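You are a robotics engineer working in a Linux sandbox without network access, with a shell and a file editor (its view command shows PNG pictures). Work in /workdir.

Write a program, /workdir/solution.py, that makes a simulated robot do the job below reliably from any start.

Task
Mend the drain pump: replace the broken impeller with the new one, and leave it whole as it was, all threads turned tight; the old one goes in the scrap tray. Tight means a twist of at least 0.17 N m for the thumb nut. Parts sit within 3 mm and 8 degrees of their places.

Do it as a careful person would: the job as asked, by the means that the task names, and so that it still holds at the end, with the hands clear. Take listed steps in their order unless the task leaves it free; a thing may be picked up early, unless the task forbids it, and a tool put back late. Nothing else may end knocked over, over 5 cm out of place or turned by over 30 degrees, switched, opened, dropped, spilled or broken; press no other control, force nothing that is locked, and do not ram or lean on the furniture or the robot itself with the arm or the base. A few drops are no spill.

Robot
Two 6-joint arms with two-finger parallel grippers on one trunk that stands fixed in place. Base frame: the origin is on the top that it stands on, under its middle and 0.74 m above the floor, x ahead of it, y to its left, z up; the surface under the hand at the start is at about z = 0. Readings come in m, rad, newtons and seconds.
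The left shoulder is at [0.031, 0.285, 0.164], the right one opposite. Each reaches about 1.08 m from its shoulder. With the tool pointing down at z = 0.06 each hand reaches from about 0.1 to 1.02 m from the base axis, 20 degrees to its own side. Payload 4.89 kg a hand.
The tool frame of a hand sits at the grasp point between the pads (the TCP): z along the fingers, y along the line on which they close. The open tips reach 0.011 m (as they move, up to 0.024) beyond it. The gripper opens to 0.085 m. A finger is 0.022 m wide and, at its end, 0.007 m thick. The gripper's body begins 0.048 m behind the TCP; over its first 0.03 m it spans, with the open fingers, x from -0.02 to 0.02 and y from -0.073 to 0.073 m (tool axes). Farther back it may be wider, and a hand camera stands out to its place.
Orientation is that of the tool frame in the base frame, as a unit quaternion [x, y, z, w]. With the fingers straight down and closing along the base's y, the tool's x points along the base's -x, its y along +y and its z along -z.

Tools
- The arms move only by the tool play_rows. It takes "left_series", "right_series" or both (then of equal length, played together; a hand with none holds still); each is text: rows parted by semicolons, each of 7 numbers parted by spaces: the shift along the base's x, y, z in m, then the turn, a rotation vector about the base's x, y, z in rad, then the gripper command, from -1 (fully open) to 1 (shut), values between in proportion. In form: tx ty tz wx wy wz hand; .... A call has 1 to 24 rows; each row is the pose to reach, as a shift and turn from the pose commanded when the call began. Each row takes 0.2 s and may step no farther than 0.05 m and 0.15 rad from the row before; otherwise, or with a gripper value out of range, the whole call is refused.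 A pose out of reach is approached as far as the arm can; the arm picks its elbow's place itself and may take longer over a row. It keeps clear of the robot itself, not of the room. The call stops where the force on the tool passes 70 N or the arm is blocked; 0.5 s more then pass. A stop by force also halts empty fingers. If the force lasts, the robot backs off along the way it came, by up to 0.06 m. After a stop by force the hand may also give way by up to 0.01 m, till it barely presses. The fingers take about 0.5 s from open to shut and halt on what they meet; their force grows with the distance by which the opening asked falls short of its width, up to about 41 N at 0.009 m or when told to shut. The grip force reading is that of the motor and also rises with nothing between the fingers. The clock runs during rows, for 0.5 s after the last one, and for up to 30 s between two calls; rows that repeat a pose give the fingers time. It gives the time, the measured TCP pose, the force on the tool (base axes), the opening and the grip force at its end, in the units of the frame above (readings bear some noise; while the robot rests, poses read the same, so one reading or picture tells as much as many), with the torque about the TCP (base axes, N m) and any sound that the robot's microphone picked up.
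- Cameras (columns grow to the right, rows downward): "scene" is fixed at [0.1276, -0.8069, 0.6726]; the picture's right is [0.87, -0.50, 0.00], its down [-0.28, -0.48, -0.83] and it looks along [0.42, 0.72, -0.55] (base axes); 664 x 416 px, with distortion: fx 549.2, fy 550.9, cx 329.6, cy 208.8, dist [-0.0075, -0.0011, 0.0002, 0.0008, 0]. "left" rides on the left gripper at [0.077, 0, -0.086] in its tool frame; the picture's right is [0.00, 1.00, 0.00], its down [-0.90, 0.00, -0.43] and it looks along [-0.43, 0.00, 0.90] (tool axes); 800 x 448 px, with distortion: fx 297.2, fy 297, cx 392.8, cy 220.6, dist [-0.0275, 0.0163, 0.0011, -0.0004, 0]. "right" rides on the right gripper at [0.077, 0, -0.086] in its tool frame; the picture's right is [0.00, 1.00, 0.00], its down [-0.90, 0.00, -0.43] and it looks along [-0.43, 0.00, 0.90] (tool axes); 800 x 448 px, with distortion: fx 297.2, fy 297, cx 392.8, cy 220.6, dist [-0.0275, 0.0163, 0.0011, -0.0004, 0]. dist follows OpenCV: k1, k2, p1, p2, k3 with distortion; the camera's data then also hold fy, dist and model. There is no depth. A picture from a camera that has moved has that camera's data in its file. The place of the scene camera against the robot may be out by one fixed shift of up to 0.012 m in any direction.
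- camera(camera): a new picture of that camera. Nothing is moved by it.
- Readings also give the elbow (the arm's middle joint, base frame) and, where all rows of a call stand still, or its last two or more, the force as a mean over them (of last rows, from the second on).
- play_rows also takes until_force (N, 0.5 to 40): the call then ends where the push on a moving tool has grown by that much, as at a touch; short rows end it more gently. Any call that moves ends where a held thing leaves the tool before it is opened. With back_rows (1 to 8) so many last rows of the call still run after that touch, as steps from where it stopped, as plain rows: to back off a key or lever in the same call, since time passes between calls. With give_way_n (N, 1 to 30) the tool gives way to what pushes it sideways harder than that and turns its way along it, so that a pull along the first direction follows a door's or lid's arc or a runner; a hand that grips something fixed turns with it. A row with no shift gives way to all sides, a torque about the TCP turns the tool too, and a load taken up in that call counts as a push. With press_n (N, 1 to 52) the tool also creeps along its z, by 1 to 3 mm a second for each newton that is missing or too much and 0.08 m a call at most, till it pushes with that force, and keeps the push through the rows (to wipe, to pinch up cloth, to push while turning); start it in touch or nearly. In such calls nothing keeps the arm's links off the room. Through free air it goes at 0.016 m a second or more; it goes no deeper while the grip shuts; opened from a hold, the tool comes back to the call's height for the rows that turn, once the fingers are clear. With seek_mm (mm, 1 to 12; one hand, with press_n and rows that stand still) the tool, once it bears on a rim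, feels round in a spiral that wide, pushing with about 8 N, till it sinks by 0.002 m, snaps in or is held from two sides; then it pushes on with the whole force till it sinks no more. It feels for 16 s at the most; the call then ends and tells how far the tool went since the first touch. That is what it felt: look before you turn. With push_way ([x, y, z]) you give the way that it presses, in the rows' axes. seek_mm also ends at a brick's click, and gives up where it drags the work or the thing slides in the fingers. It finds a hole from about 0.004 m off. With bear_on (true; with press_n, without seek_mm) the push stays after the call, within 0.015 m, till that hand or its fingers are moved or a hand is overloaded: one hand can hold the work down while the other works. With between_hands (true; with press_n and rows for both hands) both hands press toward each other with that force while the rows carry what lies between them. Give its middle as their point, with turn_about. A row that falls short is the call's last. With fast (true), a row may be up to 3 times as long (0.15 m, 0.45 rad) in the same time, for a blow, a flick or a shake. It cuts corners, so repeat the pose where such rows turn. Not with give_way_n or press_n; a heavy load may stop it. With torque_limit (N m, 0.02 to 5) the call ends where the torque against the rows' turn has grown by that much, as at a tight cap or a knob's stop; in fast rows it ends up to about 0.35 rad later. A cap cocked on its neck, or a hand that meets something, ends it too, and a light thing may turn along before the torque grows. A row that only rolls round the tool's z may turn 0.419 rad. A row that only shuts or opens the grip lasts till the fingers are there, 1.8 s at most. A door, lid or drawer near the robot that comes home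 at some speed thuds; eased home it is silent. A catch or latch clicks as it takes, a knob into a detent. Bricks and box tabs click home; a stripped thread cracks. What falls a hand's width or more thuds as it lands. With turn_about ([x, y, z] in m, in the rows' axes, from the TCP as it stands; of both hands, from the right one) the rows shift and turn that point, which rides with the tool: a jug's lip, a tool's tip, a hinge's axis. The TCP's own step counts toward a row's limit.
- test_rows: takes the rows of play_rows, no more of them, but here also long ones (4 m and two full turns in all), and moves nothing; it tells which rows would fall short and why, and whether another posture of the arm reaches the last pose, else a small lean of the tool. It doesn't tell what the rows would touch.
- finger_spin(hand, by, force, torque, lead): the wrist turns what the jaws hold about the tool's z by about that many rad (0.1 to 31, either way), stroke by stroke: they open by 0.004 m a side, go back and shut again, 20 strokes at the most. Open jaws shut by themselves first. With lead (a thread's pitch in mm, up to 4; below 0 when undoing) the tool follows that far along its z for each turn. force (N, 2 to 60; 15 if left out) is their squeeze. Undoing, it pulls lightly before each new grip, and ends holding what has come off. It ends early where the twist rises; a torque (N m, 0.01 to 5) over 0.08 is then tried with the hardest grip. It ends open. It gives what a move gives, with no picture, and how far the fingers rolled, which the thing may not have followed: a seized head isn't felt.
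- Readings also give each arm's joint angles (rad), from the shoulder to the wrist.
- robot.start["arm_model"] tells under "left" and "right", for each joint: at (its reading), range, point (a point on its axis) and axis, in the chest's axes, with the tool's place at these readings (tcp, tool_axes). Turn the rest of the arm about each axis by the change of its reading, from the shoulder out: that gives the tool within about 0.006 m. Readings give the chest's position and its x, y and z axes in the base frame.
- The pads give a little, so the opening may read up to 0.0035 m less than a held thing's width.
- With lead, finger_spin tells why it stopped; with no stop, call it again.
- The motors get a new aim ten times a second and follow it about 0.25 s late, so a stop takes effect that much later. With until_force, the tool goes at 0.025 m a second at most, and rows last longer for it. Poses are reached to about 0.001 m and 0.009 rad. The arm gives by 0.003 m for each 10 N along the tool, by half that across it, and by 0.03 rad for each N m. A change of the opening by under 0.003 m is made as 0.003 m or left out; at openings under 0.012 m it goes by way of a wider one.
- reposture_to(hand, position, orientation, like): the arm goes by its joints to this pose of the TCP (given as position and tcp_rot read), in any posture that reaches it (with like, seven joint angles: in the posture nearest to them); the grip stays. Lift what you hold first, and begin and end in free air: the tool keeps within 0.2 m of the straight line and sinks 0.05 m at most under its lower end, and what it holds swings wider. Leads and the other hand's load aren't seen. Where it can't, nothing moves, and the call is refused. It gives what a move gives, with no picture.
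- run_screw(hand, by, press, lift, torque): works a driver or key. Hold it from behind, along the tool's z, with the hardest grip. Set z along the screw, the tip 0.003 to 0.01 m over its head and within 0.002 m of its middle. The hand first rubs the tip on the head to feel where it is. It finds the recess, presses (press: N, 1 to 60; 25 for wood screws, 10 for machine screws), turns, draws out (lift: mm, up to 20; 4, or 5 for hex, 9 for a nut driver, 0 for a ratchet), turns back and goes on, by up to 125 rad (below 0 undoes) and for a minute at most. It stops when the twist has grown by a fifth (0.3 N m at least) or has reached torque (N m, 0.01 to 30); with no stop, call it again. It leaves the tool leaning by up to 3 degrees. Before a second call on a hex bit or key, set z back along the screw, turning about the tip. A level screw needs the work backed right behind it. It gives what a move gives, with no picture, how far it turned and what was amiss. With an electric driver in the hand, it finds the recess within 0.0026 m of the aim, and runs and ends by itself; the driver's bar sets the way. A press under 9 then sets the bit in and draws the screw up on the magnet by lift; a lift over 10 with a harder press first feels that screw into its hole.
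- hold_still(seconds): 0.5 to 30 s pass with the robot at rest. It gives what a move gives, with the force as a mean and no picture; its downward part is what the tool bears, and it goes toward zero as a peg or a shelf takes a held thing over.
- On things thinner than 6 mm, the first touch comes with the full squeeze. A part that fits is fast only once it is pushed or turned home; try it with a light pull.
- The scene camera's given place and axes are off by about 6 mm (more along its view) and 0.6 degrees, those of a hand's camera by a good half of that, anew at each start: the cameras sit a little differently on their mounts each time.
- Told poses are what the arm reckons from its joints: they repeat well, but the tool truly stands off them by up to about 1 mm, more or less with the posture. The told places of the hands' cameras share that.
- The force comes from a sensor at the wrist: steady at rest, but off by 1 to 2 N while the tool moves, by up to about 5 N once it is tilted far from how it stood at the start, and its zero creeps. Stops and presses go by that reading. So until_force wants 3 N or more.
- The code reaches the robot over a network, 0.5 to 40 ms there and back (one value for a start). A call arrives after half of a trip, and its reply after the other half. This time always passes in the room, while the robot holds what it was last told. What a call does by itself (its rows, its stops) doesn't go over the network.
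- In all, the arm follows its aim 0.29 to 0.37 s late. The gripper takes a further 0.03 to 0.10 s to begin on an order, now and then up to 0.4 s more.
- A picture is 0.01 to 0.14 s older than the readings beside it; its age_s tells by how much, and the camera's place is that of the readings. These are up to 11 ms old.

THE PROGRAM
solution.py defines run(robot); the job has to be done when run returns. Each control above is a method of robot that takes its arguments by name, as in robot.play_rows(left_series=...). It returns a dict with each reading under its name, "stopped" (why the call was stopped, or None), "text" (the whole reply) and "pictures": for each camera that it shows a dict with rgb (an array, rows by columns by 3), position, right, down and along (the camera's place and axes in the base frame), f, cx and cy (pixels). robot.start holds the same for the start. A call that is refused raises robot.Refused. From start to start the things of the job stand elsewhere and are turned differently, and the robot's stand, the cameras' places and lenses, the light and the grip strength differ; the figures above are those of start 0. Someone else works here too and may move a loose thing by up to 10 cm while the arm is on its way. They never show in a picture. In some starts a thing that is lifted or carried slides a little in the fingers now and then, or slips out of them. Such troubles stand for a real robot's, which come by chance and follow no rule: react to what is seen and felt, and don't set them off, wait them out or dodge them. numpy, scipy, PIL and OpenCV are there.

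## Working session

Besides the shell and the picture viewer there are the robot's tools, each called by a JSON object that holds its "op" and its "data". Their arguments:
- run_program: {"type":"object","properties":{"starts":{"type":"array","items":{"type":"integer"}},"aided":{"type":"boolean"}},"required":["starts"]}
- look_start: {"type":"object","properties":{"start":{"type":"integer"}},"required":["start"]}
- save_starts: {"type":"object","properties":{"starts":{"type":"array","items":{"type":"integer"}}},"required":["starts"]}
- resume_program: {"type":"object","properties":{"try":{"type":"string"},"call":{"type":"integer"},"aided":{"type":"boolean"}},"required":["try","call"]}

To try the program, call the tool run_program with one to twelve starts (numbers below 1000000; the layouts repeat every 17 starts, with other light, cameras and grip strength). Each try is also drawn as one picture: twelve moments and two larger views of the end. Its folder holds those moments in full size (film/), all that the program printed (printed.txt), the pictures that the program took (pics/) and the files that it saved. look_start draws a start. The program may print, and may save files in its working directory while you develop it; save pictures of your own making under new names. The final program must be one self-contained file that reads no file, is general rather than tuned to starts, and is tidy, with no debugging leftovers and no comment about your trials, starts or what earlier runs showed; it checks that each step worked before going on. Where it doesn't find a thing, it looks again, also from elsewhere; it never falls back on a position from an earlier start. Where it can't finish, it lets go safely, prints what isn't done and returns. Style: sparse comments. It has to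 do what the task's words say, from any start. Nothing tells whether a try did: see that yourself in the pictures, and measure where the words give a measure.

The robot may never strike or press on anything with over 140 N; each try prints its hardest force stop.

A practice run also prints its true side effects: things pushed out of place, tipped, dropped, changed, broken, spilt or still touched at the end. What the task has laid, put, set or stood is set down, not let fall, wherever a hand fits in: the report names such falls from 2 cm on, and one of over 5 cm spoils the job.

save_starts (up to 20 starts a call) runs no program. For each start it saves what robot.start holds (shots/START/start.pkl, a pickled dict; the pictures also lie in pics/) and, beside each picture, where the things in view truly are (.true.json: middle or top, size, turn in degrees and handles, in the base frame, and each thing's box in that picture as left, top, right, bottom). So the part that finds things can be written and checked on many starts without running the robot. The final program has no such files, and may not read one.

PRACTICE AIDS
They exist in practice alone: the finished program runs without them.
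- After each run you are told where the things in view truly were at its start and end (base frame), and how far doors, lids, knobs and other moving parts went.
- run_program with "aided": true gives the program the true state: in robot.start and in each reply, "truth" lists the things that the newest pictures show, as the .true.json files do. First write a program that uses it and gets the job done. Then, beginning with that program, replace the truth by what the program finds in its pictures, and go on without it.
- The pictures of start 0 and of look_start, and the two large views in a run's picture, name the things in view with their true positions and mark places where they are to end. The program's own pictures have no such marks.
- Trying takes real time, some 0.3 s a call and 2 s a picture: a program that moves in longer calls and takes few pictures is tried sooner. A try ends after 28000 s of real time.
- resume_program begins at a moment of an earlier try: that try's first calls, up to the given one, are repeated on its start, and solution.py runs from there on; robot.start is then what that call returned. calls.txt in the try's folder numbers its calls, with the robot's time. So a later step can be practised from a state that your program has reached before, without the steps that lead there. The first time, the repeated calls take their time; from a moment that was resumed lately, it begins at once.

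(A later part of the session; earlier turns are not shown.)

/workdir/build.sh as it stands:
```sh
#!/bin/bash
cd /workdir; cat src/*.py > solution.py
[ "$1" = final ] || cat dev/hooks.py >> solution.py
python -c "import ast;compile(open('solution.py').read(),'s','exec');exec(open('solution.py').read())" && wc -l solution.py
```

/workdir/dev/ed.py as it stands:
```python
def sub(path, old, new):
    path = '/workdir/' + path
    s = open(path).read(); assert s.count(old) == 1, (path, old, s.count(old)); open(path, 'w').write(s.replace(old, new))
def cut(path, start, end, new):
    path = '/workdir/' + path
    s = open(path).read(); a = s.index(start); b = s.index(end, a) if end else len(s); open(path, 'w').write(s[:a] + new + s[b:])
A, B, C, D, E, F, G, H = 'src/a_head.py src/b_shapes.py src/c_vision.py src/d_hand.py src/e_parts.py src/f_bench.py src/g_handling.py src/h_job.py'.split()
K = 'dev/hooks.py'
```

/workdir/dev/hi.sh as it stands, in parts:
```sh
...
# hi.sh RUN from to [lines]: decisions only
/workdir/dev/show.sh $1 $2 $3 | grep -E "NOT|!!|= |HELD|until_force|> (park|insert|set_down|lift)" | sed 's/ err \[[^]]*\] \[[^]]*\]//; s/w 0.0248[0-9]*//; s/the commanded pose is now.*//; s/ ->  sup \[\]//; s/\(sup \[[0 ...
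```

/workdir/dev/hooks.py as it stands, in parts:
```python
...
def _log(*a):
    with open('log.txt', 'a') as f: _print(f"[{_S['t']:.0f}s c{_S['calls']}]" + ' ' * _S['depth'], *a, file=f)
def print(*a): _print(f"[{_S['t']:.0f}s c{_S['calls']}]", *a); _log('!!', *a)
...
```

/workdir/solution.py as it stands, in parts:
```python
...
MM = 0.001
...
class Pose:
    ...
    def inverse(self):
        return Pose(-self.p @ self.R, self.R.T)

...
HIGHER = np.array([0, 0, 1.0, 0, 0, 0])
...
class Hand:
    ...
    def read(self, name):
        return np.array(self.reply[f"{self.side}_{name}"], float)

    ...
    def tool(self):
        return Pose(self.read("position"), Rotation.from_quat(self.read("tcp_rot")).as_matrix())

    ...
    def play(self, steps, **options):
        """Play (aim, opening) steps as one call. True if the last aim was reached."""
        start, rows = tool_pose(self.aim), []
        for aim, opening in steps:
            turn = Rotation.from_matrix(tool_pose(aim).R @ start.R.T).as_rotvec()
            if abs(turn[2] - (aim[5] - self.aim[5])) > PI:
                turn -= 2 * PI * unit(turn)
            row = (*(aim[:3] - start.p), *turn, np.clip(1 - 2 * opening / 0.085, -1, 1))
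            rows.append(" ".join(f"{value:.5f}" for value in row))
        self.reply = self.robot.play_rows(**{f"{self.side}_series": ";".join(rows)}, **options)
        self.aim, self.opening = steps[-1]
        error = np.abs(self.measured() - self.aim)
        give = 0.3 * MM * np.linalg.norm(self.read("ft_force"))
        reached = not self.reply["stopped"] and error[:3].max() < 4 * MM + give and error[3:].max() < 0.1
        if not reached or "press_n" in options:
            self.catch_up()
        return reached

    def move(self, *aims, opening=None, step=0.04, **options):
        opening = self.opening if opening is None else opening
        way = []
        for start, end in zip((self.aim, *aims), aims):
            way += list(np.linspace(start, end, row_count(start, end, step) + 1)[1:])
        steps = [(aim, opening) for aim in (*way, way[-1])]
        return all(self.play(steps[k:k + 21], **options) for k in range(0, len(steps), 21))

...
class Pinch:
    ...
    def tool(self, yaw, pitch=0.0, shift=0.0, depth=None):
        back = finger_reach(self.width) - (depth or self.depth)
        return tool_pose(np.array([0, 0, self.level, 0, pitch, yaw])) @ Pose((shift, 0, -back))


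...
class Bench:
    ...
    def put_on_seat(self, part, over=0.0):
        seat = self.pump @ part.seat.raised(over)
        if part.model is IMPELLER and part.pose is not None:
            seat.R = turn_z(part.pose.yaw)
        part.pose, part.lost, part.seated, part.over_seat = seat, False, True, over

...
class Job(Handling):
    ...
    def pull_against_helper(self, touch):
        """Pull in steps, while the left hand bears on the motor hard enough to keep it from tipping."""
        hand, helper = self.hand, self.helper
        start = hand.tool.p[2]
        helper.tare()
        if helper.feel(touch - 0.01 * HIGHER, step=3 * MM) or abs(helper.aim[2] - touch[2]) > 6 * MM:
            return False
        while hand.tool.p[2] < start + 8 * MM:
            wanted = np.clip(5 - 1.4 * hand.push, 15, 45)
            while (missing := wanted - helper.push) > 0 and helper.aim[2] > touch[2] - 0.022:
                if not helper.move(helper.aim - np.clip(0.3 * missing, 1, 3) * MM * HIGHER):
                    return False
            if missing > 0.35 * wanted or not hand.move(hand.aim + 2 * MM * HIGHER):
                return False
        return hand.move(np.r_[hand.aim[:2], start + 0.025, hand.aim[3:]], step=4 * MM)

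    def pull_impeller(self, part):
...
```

```bash
cd /workdir && cat > /tmp/e.py <<'EOF'
exec(open('/workdir/dev/ed.py').read())
sub(D, 'give = 0.3 * MM * np', 'give = 0.45 * MM * np')
sub(H, 'wanted = np.clip(5 - 1.4 * hand.push, 15, 45)', 'wanted = np.clip(5 - 1.4 * hand.push, 15, 50)')
sub(H, 'helper.aim[2] > touch[2] - 0.022:', 'helper.aim[2] > touch[2] - 0.026:')
EOF
python /tmp/e.py; cat > /tmp/body.py <<'EOF'

def run(robot):
    job = Job(robot); h = job.hand; h.opening = 0.0; h.zero = (0.0, 0.0)
    job.pump = Pose((*h.tool.p[:2], h.tool.p[2] - 0.105))
    job.put_on_seat(job.old); p = job.old
    def hold(part): part.in_hand, job.held = h.tool.inverse() @ part.pose, part
    job.hold = hold
    pull = job.pull_against_helper
    def more(touch):
        r = pull(touch); helper = job.helper; _log('FULL LOAD')
        while helper.push < 50 and helper.aim[2] > touch[2] - 0.026:
            if not helper.move(helper.aim - 1.5 * MM * HIGHER): break
        helper.robot.camera(camera='left'); helper.robot.camera(camera='right')
        return r
    job.pull_against_helper = more
    try: job.pull_impeller(p); print('pulled')
    except Again as e: print(e)
EOF
./build.sh >/dev/null; cat /tmp/body.py >> solution.py
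```

```text
(no output)
```

{"op": "resume_program", "data": {"try": "031_start130", "call": 191}}

```text
start 130: the program ran to its end; ended at 534 s after 38 calls; force stops 0; side effects: drain pump worn is still touched; picture: runs/034_start130/film.png
truly, at the start (base frame, m): pump housing middle [0.376, -0.17, 0.104], turned -90.0 degrees; clamp plate middle [0.394, -0.17, 0.111], turned -90.0 degrees; new impeller middle [0.373, 0.037, 0.022], turned 28.0 degrees; thumb nut middle [0.394, -0.114, 0.117], turned -90.0 degrees; thumb nut middle [0.394, -0.226, 0.117], turned -90.0 degrees; scrap tray top [0.434, -0.39, 0.013], turned -90.0 degrees; pump leaflet middle [0.632, -0.17, 0.133], turned -90.0 degrees; pump motor middle [0.391, -0.17, 0.066], turned -90.0 degrees; pump board middle [0.364, -0.17, 0.009], turned -90.0 degrees; scrap tray middle [0.434, -0.39, 0.022], turned -90.0 degrees
truly, at the end (base frame, m): pump housing middle [0.307, -0.31, 0.042], turned -89.0 degrees; clamp plate middle [0.263, -0.011, 0.016], turned -90.0 degrees; new impeller middle [0.373, 0.038, 0.022], turned 28.0 degrees; thumb nut middle [0.263, -0.129, 0.017], turned -119.0 degrees; thumb nut middle [0.264, -0.205, 0.017], turned 173.0 degrees; broken impeller middle [0.393, -0.169, 0.111], turned -90.0 degrees; scrap tray top [0.434, -0.389, 0.013], turned -90.0 degrees; pump motor middle [0.39, -0.169, 0.066], turned -90.0 degrees; pump board middle [0.364, -0.169, 0.009], turned -90.0 degrees; pump leaflet middle [0.632, -0.17, 0.133], turned -90.0 degrees; scrap tray middle [0.434, -0.389, 0.022], turned -90.0 degrees
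[534s c36] pulled
```

```bash
cd /workdir && ./build.sh final >/dev/null; d=$(ls -d runs/034_start130); grep -E "~|FULL" $d/log.txt | sed 's/^\[[0-9]*s //; s/  */ /g; s/to \[[-0-9. ]* \([-0-9.]*\)\] \[[^]]*\]/z \1/; s/\(err \[[^]]*\]\) \[[^]]*\]/\1/; s/Mz [^ ]* //' | cut -c1-120 | sed -n '19,42p'; ls $d/pics
```

```text
c19] ~r n=2 z 121.4 err [-0.1 0.0 -8.0] F[2.9 1.2 -26.2] gap 14.9 
c20] ~l n=2 z 78.4 err [0.0 -0.7 14.6] F[-0.7 -6.1 37.5] gap 58.8 
c21] ~l n=2 z 77.4 err [0.0 -0.7 15.5] F[-0.6 -6.3 40.4] gap 59.2 
c22] ~l n=2 z 76.4 err [0.9 -1.4 15.6] F[2.6 -8.2 39.9] gap 58.8 
c23] ~l n=2 z 75.4 err [0.3 -2.7 15.1] F[1.0 -11.6 38.7] gap 58.0 
c24] ~l n=2 z 74.4 err [0.2 -2.9 15.3] F[1.5 -11.4 38.5] gap 58.0 {'heard': 'pop'}
c25] ~l n=2 z 73.4 err [0.2 -3.0 16.3] F[1.4 -11.2 43.2] gap 58.0 
c26] ~r n=2 z 123.4 err [0.1 0.2 0.6] F[0.6 0.9 -0.8] gap 14.9 
c27] ~r n=5 z 138.4 err [-0.4 0.3 0.2] F[0.4 0.5 -0.9] gap 14.9 
c27] FULL LOAD
c28] ~l n=2 z 71.9 err [0.1 -3.1 17.7] F[3.6 -13.7 45.7] gap 58.0 
c29] ~l n=2 z 70.4 err [0.1 -3.3 19.1] F[1.1 -12.9 46.4] gap 58.3 
c30] ~l n=2 z 68.9 err [0.1 -3.3 20.6] F[1.1 -15.7 53.1] gap 58.3 
c31] ~l n=2 z 107.4 err [-0.9 0.5 -0.2] F[0.5 0.5 -1.3] gap 60.4 NOT stopped in row 2 (left hand): the held thing left t
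c32] ~l n=2 z 107.4 err [-0.1 -0.3 0.1] F[0.4 1.0 -0.8] gap 60.4 
c33] ~l n=3 z 142.9 err [0.0 -0.4 -0.7] F[0.8 -0.2 -0.5] gap 60.4 
c34] ~l n=5 z 188.4 err [0.2 -0.5 -0.1] F[1.6 -0.4 -1.2] gap 60.4 
c35] ~l n=9 z 268.4 err [-0.2 0.3 0.1] F[0.3 0.0 0.2] gap 60.4 
c36] ~l n=13 z 350.3 err [0.1 0.6 -0.6] F[0.4 -0.2 0.8] gap 60.4 
227_right.json
227_right.png
259_left.json
259_left.png
260_right.json
260_right.png
```

```bash
cd /workdir && ./build.sh final && diff /tmp/solution_final.py solution.py; cp solution.py /tmp/solution_final2.py; md5sum solution.py
```

```text
1543 solution.py
513c513
<         give = 0.3 * MM * np.linalg.norm(self.read("ft_force"))
---
>         give = 0.45 * MM * np.linalg.norm(self.read("ft_force"))
1341,1342c1341,1342
<             wanted = np.clip(5 - 1.4 * hand.push, 15, 45)
<             while (missing := wanted - helper.push) > 0 and helper.aim[2] > touch[2] - 0.022:
---
>             wanted = np.clip(5 - 1.4 * hand.push, 15, 50)
>             while (missing := wanted - helper.push) > 0 and helper.aim[2] > touch[2] - 0.026:
b814119d689f148b521485c290e3aaa8  solution.py
```

{"op": "run_program", "data": {"starts": [136,137,138,139,140,141,142,143,144,145,146,147], "aided": false}}

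```text
start 136: the program ran to its end; ended at 883 s after 473 calls; force stops 0; side effects: none; picture: runs/035_start136/film.png
truly, at the start (base frame, m): pump housing middle [0.376, -0.07, 0.104], turned -90.0 degrees; clamp plate middle [0.394, -0.07, 0.111], turned -90.0 degrees; new impeller middle [0.389, 0.116, 0.022], turned -21.0 degrees; thumb nut middle [0.394, -0.014, 0.117], turned -90.0 degrees; thumb nut middle [0.394, -0.126, 0.117], turned -90.0 degrees; scrap tray top [0.434, -0.29, 0.013], turned -90.0 degrees; pump leaflet middle [0.631, -0.095, 0.133], turned -89.0 degrees; pump motor middle [0.391, -0.07, 0.066], turned -90.0 degrees; scrap tray middle [0.434, -0.29, 0.022], turned -90.0 degrees; pump board middle [0.364, -0.07, 0.009], turned -90.0 degrees
truly, at the end (base frame, m): pump housing middle [0.377, -0.07, 0.104], turned -92.0 degrees; clamp plate middle [0.394, -0.07, 0.111], turned -91.0 degrees; new impeller middle [0.395, -0.069, 0.086], turned -180.0 degrees; thumb nut middle [0.395, -0.013, 0.117], turned 60.0 degrees; thumb nut middle [0.394, -0.125, 0.117], turned 92.0 degrees; broken impeller middle [0.435, -0.29, 0.026], turned 179.0 degrees; scrap tray top [0.435, -0.29, 0.013], turned -90.0 degrees; pump motor middle [0.392, -0.069, 0.066], turned -91.0 degrees; pump board middle [0.365, -0.07, 0.009], turned -90.0 degrees; pump leaflet middle [0.631, -0.095, 0.133], turned -89.0 degrees; scrap tray middle [0.435, -0.29, 0.022], turned -90.0 degrees
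Trying again: the left thumb nut slipped from the fingers.
The pump is mended.

start 137: the program ran to its end; ended at 813 s after 436 calls; force stops 0; side effects: none; picture: runs/035_start137/film.png
truly, at the start (base frame, m): pump housing middle [0.376, -0.07, 0.104], turned -90.0 degrees; clamp plate middle [0.394, -0.07, 0.111], turned -90.0 degrees; new impeller middle [0.329, 0.071, 0.022], turned 134.0 degrees; thumb nut middle [0.394, -0.014, 0.117], turned -90.0 degrees; thumb nut middle [0.394, -0.126, 0.117], turned -90.0 degrees; scrap tray top [0.434, -0.29, 0.013], turned -90.0 degrees; pump leaflet middle [0.633, -0.082, 0.133], turned -91.0 degrees; scrap tray middle [0.434, -0.29, 0.022], turned -90.0 degrees; pump motor middle [0.391, -0.07, 0.066], turned -90.0 degrees; pump board middle [0.364, -0.07, 0.009], turned -90.0 degrees
truly, at the end (base frame, m): pump housing middle [0.375, -0.07, 0.104], turned -91.0 degrees; clamp plate middle [0.393, -0.07, 0.111], turned -90.0 degrees; new impeller middle [0.394, -0.069, 0.086], turned 1.0 degrees; thumb nut middle [0.394, -0.013, 0.117], turned 65.0 degrees; thumb nut middle [0.394, -0.125, 0.117], turned 93.0 degrees; broken impeller middle [0.432, -0.29, 0.026], turned 180.0 degrees; scrap tray top [0.434, -0.29, 0.013], turned -90.0 degrees; pump motor middle [0.391, -0.069, 0.066], turned -90.0 degrees; pump board middle [0.364, -0.07, 0.009], turned -90.0 degrees; pump leaflet middle [0.633, -0.082, 0.133], turned -91.0 degrees; scrap tray middle [0.434, -0.29, 0.022], turned -90.0 degrees
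The pump is mended.

start 138: the program ran to its end; ended at 839 s after 463 calls; force stops 0; side effects: none; picture: runs/035_start138/film.png
truly, at the start (base frame, m): pump housing middle [0.376, -0.07, 0.104], turned -90.0 degrees; clamp plate middle [0.394, -0.07, 0.111], turned -90.0 degrees; new impeller middle [0.407, 0.197, 0.022], turned 55.0 degrees; thumb nut middle [0.394, -0.014, 0.117], turned -90.0 degrees; thumb nut middle [0.394, -0.126, 0.117], turned -90.0 degrees; scrap tray top [0.396, -0.216, 0.013], turned 173.0 degrees; pump leaflet middle [0.632, -0.101, 0.133], turned -89.0 degrees; pump motor middle [0.391, -0.07, 0.066], turned -90.0 degrees; scrap tray middle [0.396, -0.216, 0.022], turned 173.0 degrees; pump board middle [0.364, -0.07, 0.009], turned -90.0 degrees
truly, at the end (base frame, m): pump housing middle [0.377, -0.069, 0.104], turned -91.0 degrees; clamp plate middle [0.394, -0.07, 0.111], turned -91.0 degrees; new impeller middle [0.395, -0.069, 0.086], turned -79.0 degrees; thumb nut middle [0.395, -0.013, 0.117], turned 51.0 degrees; thumb nut middle [0.394, -0.125, 0.117], turned 97.0 degrees; broken impeller middle [0.396, -0.218, 0.026], turned -90.0 degrees; scrap tray top [0.397, -0.215, 0.013], turned 173.0 degrees; pump motor middle [0.392, -0.069, 0.066], turned -91.0 degrees; pump board middle [0.365, -0.069, 0.009], turned -90.0 degrees; pump leaflet middle [0.632, -0.101, 0.133], turned -89.0 degrees; scrap tray middle [0.397, -0.215, 0.022], turned 173.0 degrees
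The pump is mended.

start 139: the program ran to its end; ended at 756 s after 425 calls; force stops 0; side effects: none; picture: runs/035_start139/film.png
truly, at the start (base frame, m): pump housing middle [0.376, -0.07, 0.104], turned -90.0 degrees; clamp plate middle [0.394, -0.07, 0.111], turned -90.0 degrees; new impeller middle [0.429, 0.169, 0.022], turned -90.0 degrees; thumb nut middle [0.394, -0.014, 0.117], turned -90.0 degrees; thumb nut middle [0.394, -0.126, 0.117], turned -90.0 degrees; scrap tray top [0.434, -0.29, 0.013], turned -90.0 degrees; pump leaflet middle [0.632, -0.07, 0.133], turned -90.0 degrees; scrap tray middle [0.434, -0.29, 0.022], turned -90.0 degrees; pump motor middle [0.391, -0.07, 0.066], turned -90.0 degrees; pump board middle [0.364, -0.07, 0.009], turned -90.0 degrees
truly, at the end (base frame, m): pump housing middle [0.376, -0.068, 0.104], turned -90.0 degrees; clamp plate middle [0.393, -0.068, 0.111], turned -90.0 degrees; new impeller middle [0.394, -0.069, 0.086], turned 180.0 degrees; thumb nut middle [0.394, -0.013, 0.117], turned 79.0 degrees; thumb nut middle [0.394, -0.125, 0.117], turned 91.0 degrees; broken impeller middle [0.431, -0.289, 0.026], turned 180.0 degrees; scrap tray top [0.434, -0.289, 0.013], turned -90.0 degrees; pump motor middle [0.391, -0.069, 0.066], turned -90.0 degrees; pump board middle [0.364, -0.069, 0.009], turned -90.0 degrees; pump leaflet middle [0.632, -0.07, 0.133], turned -90.0 degrees; scrap tray middle [0.434, -0.289, 0.022], turned -90.0 degrees
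The pump is mended.

start 140: the program ran to its end; ended at 810 s after 467 calls; force stops 0; side effects: none; picture: runs/035_start140/film.png
truly, at the start (base frame, m): pump housing middle [0.376, -0.07, 0.104], turned -90.0 degrees; clamp plate middle [0.394, -0.07, 0.111], turned -90.0 degrees; new impeller middle [0.409, 0.082, 0.022], turned 43.0 degrees; thumb nut middle [0.394, -0.014, 0.117], turned -90.0 degrees; thumb nut middle [0.394, -0.126, 0.117], turned -90.0 degrees; scrap tray top [0.402, -0.206, 0.013], turned -173.0 degrees; pump leaflet middle [0.636, -0.033, 0.133], turned -90.0 degrees; pump motor middle [0.391, -0.07, 0.066], turned -90.0 degrees; scrap tray middle [0.402, -0.206, 0.022], turned -173.0 degrees; pump board middle [0.364, -0.07, 0.009], turned -90.0 degrees
truly, at the end (base frame, m): pump housing middle [0.375, -0.07, 0.104], turned -90.0 degrees; clamp plate middle [0.393, -0.07, 0.111], turned -91.0 degrees; new impeller middle [0.394, -0.07, 0.086], turned -90.0 degrees; thumb nut middle [0.394, -0.014, 0.117], turned 60.0 degrees; thumb nut middle [0.393, -0.126, 0.117], turned 67.0 degrees; broken impeller middle [0.4, -0.204, 0.026], turned -91.0 degrees; scrap tray top [0.402, -0.206, 0.013], turned -173.0 degrees; pump motor middle [0.391, -0.07, 0.066], turned -91.0 degrees; pump board middle [0.364, -0.07, 0.009], turned -90.0 degrees; scrap tray middle [0.402, -0.206, 0.022], turned -173.0 degrees; pump leaflet middle [0.636, -0.033, 0.133], turned -90.0 degrees
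The pump is mended.

start 141: the program ran to its end; ended at 980 s after 523 calls; force stops 0; side effects: none; picture: runs/035_start141/film.png
truly, at the start (base frame, m): pump housing middle [0.376, -0.07, 0.104], turned -90.0 degrees; clamp plate middle [0.394, -0.07, 0.111], turned -90.0 degrees; new impeller middle [0.346, 0.043, 0.022], turned -144.0 degrees; thumb nut middle [0.394, -0.014, 0.117], turned -90.0 degrees; thumb nut middle [0.394, -0.126, 0.117], turned -90.0 degrees; scrap tray top [0.434, -0.29, 0.013], turned -90.0 degrees; pump leaflet middle [0.634, -0.084, 0.133], turned -90.0 degrees; pump motor middle [0.391, -0.07, 0.066], turned -90.0 degrees; pump board middle [0.364, -0.07, 0.009], turned -90.0 degrees; scrap tray middle [0.434, -0.29, 0.022], turned -90.0 degrees
truly, at the end (base frame, m): pump housing middle [0.375, -0.066, 0.104], turned -89.0 degrees; clamp plate middle [0.392, -0.066, 0.111], turned -90.0 degrees; new impeller middle [0.393, -0.067, 0.086], turned -90.0 degrees; thumb nut middle [0.393, -0.011, 0.117], turned 76.0 degrees; thumb nut middle [0.393, -0.123, 0.117], turned -110.0 degrees; broken impeller middle [0.43, -0.288, 0.026], turned 179.0 degrees; scrap tray top [0.434, -0.288, 0.013], turned -90.0 degrees; pump motor middle [0.39, -0.067, 0.066], turned -90.0 degrees; pump board middle [0.364, -0.068, 0.009], turned -90.0 degrees; pump leaflet middle [0.634, -0.084, 0.133], turned -90.0 degrees; scrap tray middle [0.434, -0.288, 0.022], turned -90.0 degrees
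Trying again: the right thumb nut could not be turned.
The pump is mended.

start 142: the program ran to its end; ended at 832 s after 444 calls; force stops 0; side effects: none; picture: runs/035_start142/film.png
truly, at the start (base frame, m): pump housing middle [0.376, -0.07, 0.104], turned -90.0 degrees; clamp plate middle [0.394, -0.07, 0.111], turned -90.0 degrees; new impeller middle [0.399, 0.085, 0.022], turned 137.0 degrees; thumb nut middle [0.394, -0.014, 0.117], turned -90.0 degrees; thumb nut middle [0.394, -0.126, 0.117], turned -90.0 degrees; scrap tray top [0.434, -0.29, 0.013], turned -90.0 degrees; pump leaflet middle [0.627, -0.053, 0.133], turned -90.0 degrees; pump motor middle [0.391, -0.07, 0.066], turned -90.0 degrees; scrap tray middle [0.434, -0.29, 0.022], turned -90.0 degrees; pump board middle [0.364, -0.07, 0.009], turned -90.0 degrees
truly, at the end (base frame, m): pump housing middle [0.377, -0.069, 0.104], turned -91.0 degrees; clamp plate middle [0.394, -0.069, 0.111], turned -90.0 degrees; new impeller middle [0.395, -0.069, 0.086], turned 0.0 degrees; thumb nut middle [0.395, -0.013, 0.117], turned 66.0 degrees; thumb nut middle [0.395, -0.125, 0.117], turned 92.0 degrees; broken impeller middle [0.435, -0.29, 0.026], turned 180.0 degrees; scrap tray top [0.435, -0.29, 0.013], turned -90.0 degrees; pump motor middle [0.392, -0.069, 0.066], turned -90.0 degrees; pump board middle [0.365, -0.07, 0.009], turned -90.0 degrees; pump leaflet middle [0.627, -0.053, 0.133], turned -90.0 degrees; scrap tray middle [0.435, -0.29, 0.022], turned -90.0 degrees
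The pump is mended.

start 143: the program ran to its end; ended at 1211 s after 389 calls; force stops 0; side effects: none; picture: runs/035_start143/film.png
truly, at the start (base frame, m): pump housing middle [0.376, -0.07, 0.104], turned -90.0 degrees; clamp plate middle [0.394, -0.07, 0.111], turned -90.0 degrees; new impeller middle [0.375, 0.071, 0.022], turned -106.0 degrees; thumb nut middle [0.394, -0.014, 0.117], turned -90.0 degrees; thumb nut middle [0.394, -0.126, 0.117], turned -90.0 degrees; scrap tray top [0.434, -0.29, 0.013], turned -90.0 degrees; pump leaflet middle [0.634, -0.068, 0.133], turned -90.0 degrees; scrap tray middle [0.434, -0.29, 0.022], turned -90.0 degrees; pump motor middle [0.391, -0.07, 0.066], turned -90.0 degrees; pump board middle [0.364, -0.07, 0.009], turned -90.0 degrees
truly, at the end (base frame, m): pump housing middle [0.446, -0.012, 0.062], turned 170.0 degrees; clamp plate middle [0.47, -0.014, 0.077], turned -122.0 degrees; new impeller middle [0.375, 0.071, 0.022], turned -106.0 degrees; thumb nut middle [0.264, -0.031, 0.017], turned 172.0 degrees; thumb nut middle [0.263, -0.104, 0.017], turned 174.0 degrees; broken impeller middle [0.395, -0.07, 0.086], turned -90.0 degrees; scrap tray top [0.434, -0.29, 0.013], turned -90.0 degrees; teal t-shirt middle [0.195, -0.587, 0.032], its own corners (two of the hem, then the upper outer ends) [[0.199, -0.666, 0.001], [0.191, -0.594, 0.001], [0.293, -0.538, 0.001], [0.118, -0.642, 0.001]], the middle of its top edge [0.217, -0.503, 0.005], 21% lying open; scrap tray middle [0.434, -0.29, 0.022], turned -90.0 degrees
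Trying again: the clamp plate slipped from the fingers.
Trying again: the hand did not get there.
Stopped: the clamp plate was not found. Not done: take off the plate and the housing; put the broken impeller in the tray; press on the new impeller; put back the housing; put back the plate; screw on the thumb nuts; tighten the thumb nuts; check the whole pump.

start 144: the program ran to its end; ended at 826 s after 448 calls; force stops 0; side effects: none; picture: runs/035_start144/film.png
truly, at the start (base frame, m): pump housing middle [0.376, -0.07, 0.104], turned -90.0 degrees; clamp plate middle [0.394, -0.07, 0.111], turned -90.0 degrees; new impeller middle [0.414, 0.165, 0.022], turned 165.0 degrees; thumb nut middle [0.394, -0.014, 0.117], turned -90.0 degrees; thumb nut middle [0.394, -0.126, 0.117], turned -90.0 degrees; scrap tray top [0.434, -0.29, 0.013], turned -90.0 degrees; pump leaflet middle [0.632, -0.07, 0.133], turned -90.0 degrees; scrap tray middle [0.434, -0.29, 0.022], turned -90.0 degrees; pump motor middle [0.391, -0.07, 0.066], turned -90.0 degrees; pump board middle [0.364, -0.07, 0.009], turned -90.0 degrees
truly, at the end (base frame, m): pump housing middle [0.376, -0.071, 0.104], turned -91.0 degrees; clamp plate middle [0.394, -0.071, 0.111], turned -90.0 degrees; new impeller middle [0.395, -0.07, 0.086], turned 0.0 degrees; thumb nut middle [0.395, -0.014, 0.117], turned 53.0 degrees; thumb nut middle [0.395, -0.126, 0.117], turned 110.0 degrees; broken impeller middle [0.433, -0.289, 0.026], turned -169.0 degrees; scrap tray top [0.434, -0.29, 0.013], turned -90.0 degrees; pump motor middle [0.392, -0.07, 0.066], turned -90.0 degrees; pump board middle [0.364, -0.07, 0.009], turned -90.0 degrees; pump leaflet middle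 [0.632, -0.07, 0.133], turned -90.0 degrees; scrap tray middle [0.434, -0.29, 0.022], turned -90.0 degrees
The pump is mended.

start 145: the program ran to its end; ended at 805 s after 441 calls; force stops 0; side effects: none; picture: runs/035_start145/film.png
truly, at the start (base frame, m): pump housing middle [0.376, -0.07, 0.104], turned -90.0 degrees; clamp plate middle [0.394, -0.07, 0.111], turned -90.0 degrees; new impeller middle [0.39, 0.193, 0.022], turned -53.0 degrees; thumb nut middle [0.394, -0.014, 0.117], turned -90.0 degrees; thumb nut middle [0.394, -0.126, 0.117], turned -90.0 degrees; scrap tray top [0.434, -0.29, 0.013], turned -90.0 degrees; pump leaflet middle [0.626, -0.063, 0.133], turned -90.0 degrees; scrap tray middle [0.434, -0.29, 0.022], turned -90.0 degrees; pump motor middle [0.391, -0.07, 0.066], turned -90.0 degrees; pump board middle [0.364, -0.07, 0.009], turned -90.0 degrees
truly, at the end (base frame, m): pump housing middle [0.376, -0.067, 0.104], turned -90.0 degrees; clamp plate middle [0.393, -0.068, 0.111], turned -91.0 degrees; new impeller middle [0.394, -0.069, 0.086], turned 179.0 degrees; thumb nut middle [0.395, -0.013, 0.117], turned 60.0 degrees; thumb nut middle [0.394, -0.125, 0.117], turned 107.0 degrees; broken impeller middle [0.431, -0.29, 0.026], turned 180.0 degrees; scrap tray top [0.434, -0.289, 0.013], turned -90.0 degrees; pump motor middle [0.391, -0.069, 0.066], turned -91.0 degrees; pump board middle [0.364, -0.069, 0.009], turned -90.0 degrees; pump leaflet middle [0.626, -0.063, 0.133], turned -90.0 degrees; scrap tray middle [0.434, -0.289, 0.022], turned -90.0 degrees
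The pump is mended.

start 146: the program ran to its end; ended at 837 s after 463 calls; force stops 0; side effects: none; picture: runs/035_start146/film.png
truly, at the start (base frame, m): pump housing middle [0.376, -0.07, 0.104], turned -90.0 degrees; clamp plate middle [0.394, -0.07, 0.111], turned -90.0 degrees; new impeller middle [0.357, 0.075, 0.022], turned -80.0 degrees; thumb nut middle [0.394, -0.014, 0.117], turned -90.0 degrees; thumb nut middle [0.394, -0.126, 0.117], turned -90.0 degrees; broken impeller middle [0.394, -0.07, 0.086], turned -90.0 degrees; scrap tray top [0.434, -0.29, 0.013], turned -90.0 degrees; scrap tray middle [0.434, -0.29, 0.022], turned -90.0 degrees; pump leaflet middle [0.632, -0.07, 0.133], turned -90.0 degrees; pump motor middle [0.391, -0.07, 0.066], turned -90.0 degrees; pump board middle [0.364, -0.07, 0.009], turned -90.0 degrees
truly, at the end (base frame, m): pump housing middle [0.376, -0.072, 0.104], turned -90.0 degrees; clamp plate middle [0.393, -0.072, 0.111], turned -90.0 degrees; new impeller middle [0.395, -0.071, 0.086], turned 180.0 degrees; thumb nut middle [0.395, -0.015, 0.117], turned 58.0 degrees; thumb nut middle [0.394, -0.127, 0.117], turned 94.0 degrees; broken impeller middle [0.432, -0.291, 0.026], turned 179.0 degrees; scrap tray top [0.434, -0.291, 0.013], turned -90.0 degrees; pump motor middle [0.392, -0.071, 0.066], turned -90.0 degrees; pump board middle [0.364, -0.071, 0.009], turned -90.0 degrees; pump leaflet middle [0.632, -0.07, 0.133], turned -90.0 degrees; scrap tray middle [0.434, -0.291, 0.022], turned -90.0 degrees
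The pump is mended.

start 147: the program ran to its end; ended at 843 s after 449 calls; force stops 0; side effects: none; picture: runs/035_start147/film.png
truly, at the start (base frame, m): pump housing middle [0.376, -0.17, 0.104], turned -90.0 degrees; clamp plate middle [0.394, -0.17, 0.111], turned -90.0 degrees; new impeller middle [0.373, 0.037, 0.022], turned 28.0 degrees; thumb nut middle [0.394, -0.114, 0.117], turned -90.0 degrees; thumb nut middle [0.394, -0.226, 0.117], turned -90.0 degrees; scrap tray top [0.434, -0.39, 0.013], turned -90.0 degrees; scrap tray middle [0.434, -0.39, 0.022], turned -90.0 degrees; pump leaflet middle [0.632, -0.17, 0.133], turned -90.0 degrees; pump motor middle [0.391, -0.17, 0.066], turned -90.0 degrees; teal t-shirt middle [0.194, -0.687, 0.032], its own corners (two of the hem, then the upper outer ends) [[0.199, -0.766, 0.001], [0.191, -0.694, 0.001], [0.293, -0.638, 0.001], [0.118, -0.742, 0.001]], the middle of its top edge [0.217, -0.603, 0.005], 21% lying open; pump board middle [0.364, -0.17, 0.009], turned -90.0 degrees
truly, at the end (base frame, m): pump housing middle [0.375, -0.167, 0.104], turned -89.0 degrees; clamp plate middle [0.392, -0.168, 0.111], turned -90.0 degrees; new impeller middle [0.393, -0.168, 0.086], turned -90.0 degrees; thumb nut middle [0.393, -0.112, 0.117], turned 57.0 degrees; thumb nut middle [0.393, -0.224, 0.117], turned 107.0 degrees; broken impeller middle [0.432, -0.39, 0.026], turned 179.0 degrees; scrap tray top [0.434, -0.389, 0.013], turned -90.0 degrees; pump motor middle [0.39, -0.168, 0.066], turned -90.0 degrees; pump board middle [0.364, -0.169, 0.009], turned -90.0 degrees; pump leaflet middle [0.632, -0.17, 0.133], turned -90.0 degrees; scrap tray middle [0.434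, -0.389, 0.022], turned -90.0 degrees
The pump is mended.
```

```bash
cd /workdir; md5sum solution.py; ls runs | tail -15; ls runs/035_start143; cat runs/035_start143/printed.txt; wc -l runs/035_start143/calls.txt
```

```text
b814119d689f148b521485c290e3aaa8  solution.py
032_start130
033_start130
034_start130
035_start136
035_start137
035_start138
035_start139
035_start140
035_start141
035_start142
035_start143
035_start144
035_start145
035_start146
035_start147
calls.txt
film
film.png
pics
printed.txt
solution.py
Trying again: the clamp plate slipped from the fingers.
Trying again: the hand did not get there.
Stopped: the clamp plate was not found. Not done: take off the plate and the housing; put the broken impeller in the tray; press on the new impeller; put back the housing; put back the plate; screw on the thumb nuts; tighten the thumb nuts; check the whole pump.
389 runs/035_start143/calls.txt
```

View /workdir/runs/035_start143/film.png

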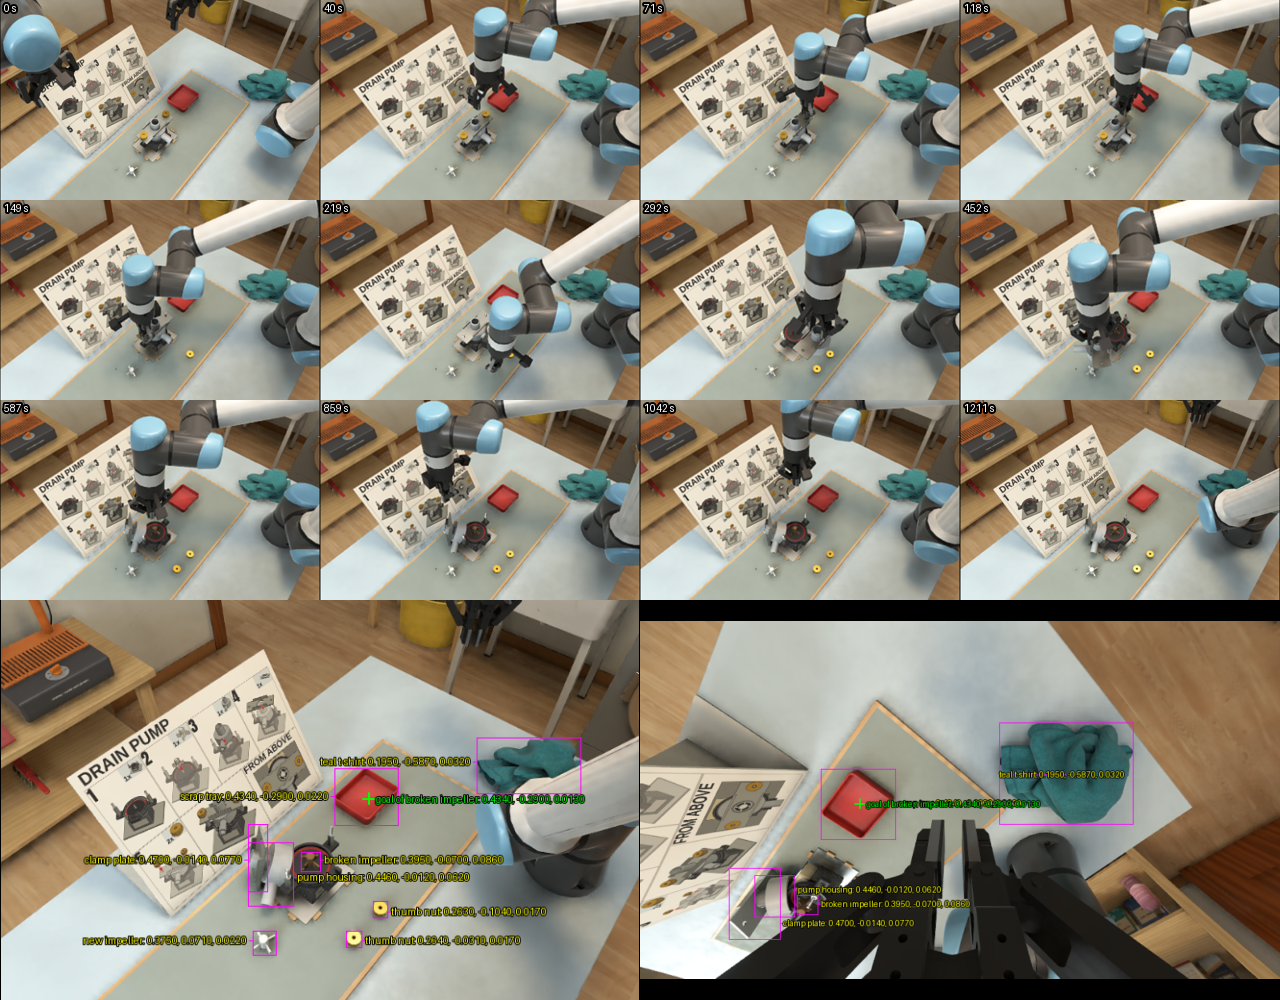

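```bash
cd /workdir; ls runs/035_start143/pics | head -150 | tr '\n' ' '; echo; head -3 runs/035_start143/calls.txt | cut -c1-400; awk 'NR>=95 && NR<=175' runs/035_start143/calls.txt | cut -c1-220
```

```text
000_left.json 000_left.png 000_right.json 000_right.png 000_scene.json 000_scene.png 007_right.json 007_right.png 010_right.json 010_right.png 012_right.json 012_right.png 015_right.json 015_right.png 017_right.json 017_right.png 019_right.json 019_right.png 022_right.json 022_right.png 028_right.json 028_right.png 030_right.json 030_right.png 061_right.json 061_right.png 066_right.json 066_right.png 076_right.json 076_right.png 079_right.json 079_right.png 108_right.json 108_right.png 112_right.json 112_right.png 121_right.json 121_right.png 124_right.json 124_right.png 128_right.json 128_right.png 134_right.json 134_right.png 136_right.json 136_right.png 138_right.json 138_right.png 140_right.json 140_right.png 144_right.json 144_right.png 146_right.json 146_right.png 150_right.json 150_right.png 152_right.json 152_right.png 154_right.json 154_right.png 156_right.json 156_right.png 160_right.json 160_right.png 162_right.json 162_right.png 164_right.json 164_right.png 166_right.json 166_right.png 170_right.json 170_right.png 172_right.json 172_right.png 176_right.json 176_right.png 178_right.json 178_right.png 180_right.json 180_right.png 182_right.json 182_right.png 186_right.json 186_right.png 188_right.json 188_right.png 190_right.json 190_right.png 192_right.json 192_right.png 196_right.json 196_right.png 198_right.json 198_right.png 200_right.json 200_right.png 202_right.json 202_right.png 206_right.json 206_right.png 208_right.json 208_right.png 210_right.json 210_right.png 212_right.json 212_right.png 216_right.json 216_right.png 218_right.json 218_right.png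 220_right.json 220_right.png 222_right.json 222_right.png 226_right.json 226_right.png 228_right.json 228_right.png 230_right.json 230_right.png 232_right.json 232_right.png 236_right.json 236_right.png 238_right.json 238_right.png 240_right.json 240_right.png 242_right.json 242_right.png 246_right.json 246_right.png 248_right.json 248_right.png 250_right.json 250_right.png 252_right.json 252_right.png 256_right.json 256_right.png 258_right.json 258_right.png 260_right.json 260_right.png 262_right.json 262_right.png 265_right.json 265_right.png 268_right.json 268_right.png 
1 1.3 s play_rows
2 2.4 s play_rows
3 5.4 s play_rows
95 230.2 s camera
96 233.6 s play_rows
97 233.6 s camera
98 234.7 s play_rows
99 236.2 s play_rows
100 237.4 s play_rows
101 237.4 s camera
102 239.6 s play_rows
103 240.8 s play_rows
104 245.7 s play_rows
105 247.3 s play_rows
106 247.4 s camera
107 250.6 s play_rows
108 250.6 s camera
109 253.9 s play_rows
110 253.9 s camera
111 256.0 s play_rows
112 256.0 s camera
113 257.6 s play_rows
114 262.1 s play_rows
115 262.1 s camera
116 265.1 s play_rows
117 265.1 s camera
118 292.1 s play_rows
119 293.5 s play_rows
120 293.5 s camera
121 296.8 s play_rows
122 296.8 s camera
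123 300.1 s play_rows
124 300.1 s camera
125 302.2 s play_rows
126 302.2 s camera
127 330.0 s play_rows
128 332.6 s play_rows
129 332.6 s camera
130 335.9 s play_rows
131 335.9 s camera
132 339.2 s play_rows
133 339.2 s camera
134 341.3 s play_rows
135 341.3 s camera
136 342.9 s play_rows
137 347.4 s play_rows
138 347.4 s camera
139 350.4 s play_rows
140 350.4 s camera
141 378.5 s play_rows
142 379.9 s play_rows
143 379.9 s camera
144 383.2 s play_rows
145 383.2 s camera
146 386.5 s play_rows
147 386.5 s camera
148 388.6 s play_rows
149 388.6 s camera
150 398.7 s play_rows
151 401.2 s play_rows
152 401.2 s camera
153 404.5 s play_rows
154 404.5 s camera
155 407.8 s play_rows
156 407.8 s camera
157 409.9 s play_rows
158 409.9 s camera
159 425.5 s play_rows
160 427.9 s play_rows
161 427.9 s camera
162 431.2 s play_rows
163 431.2 s camera
164 434.5 s play_rows
165 434.5 s camera
166 436.6 s play_rows
167 436.6 s camera
168 452.3 s play_rows
169 454.8 s play_rows
170 454.8 s camera
171 458.0 s play_rows
172 458.0 s camera
173 461.3 s play_rows
174 461.3 s camera
175 463.4 s play_rows
```

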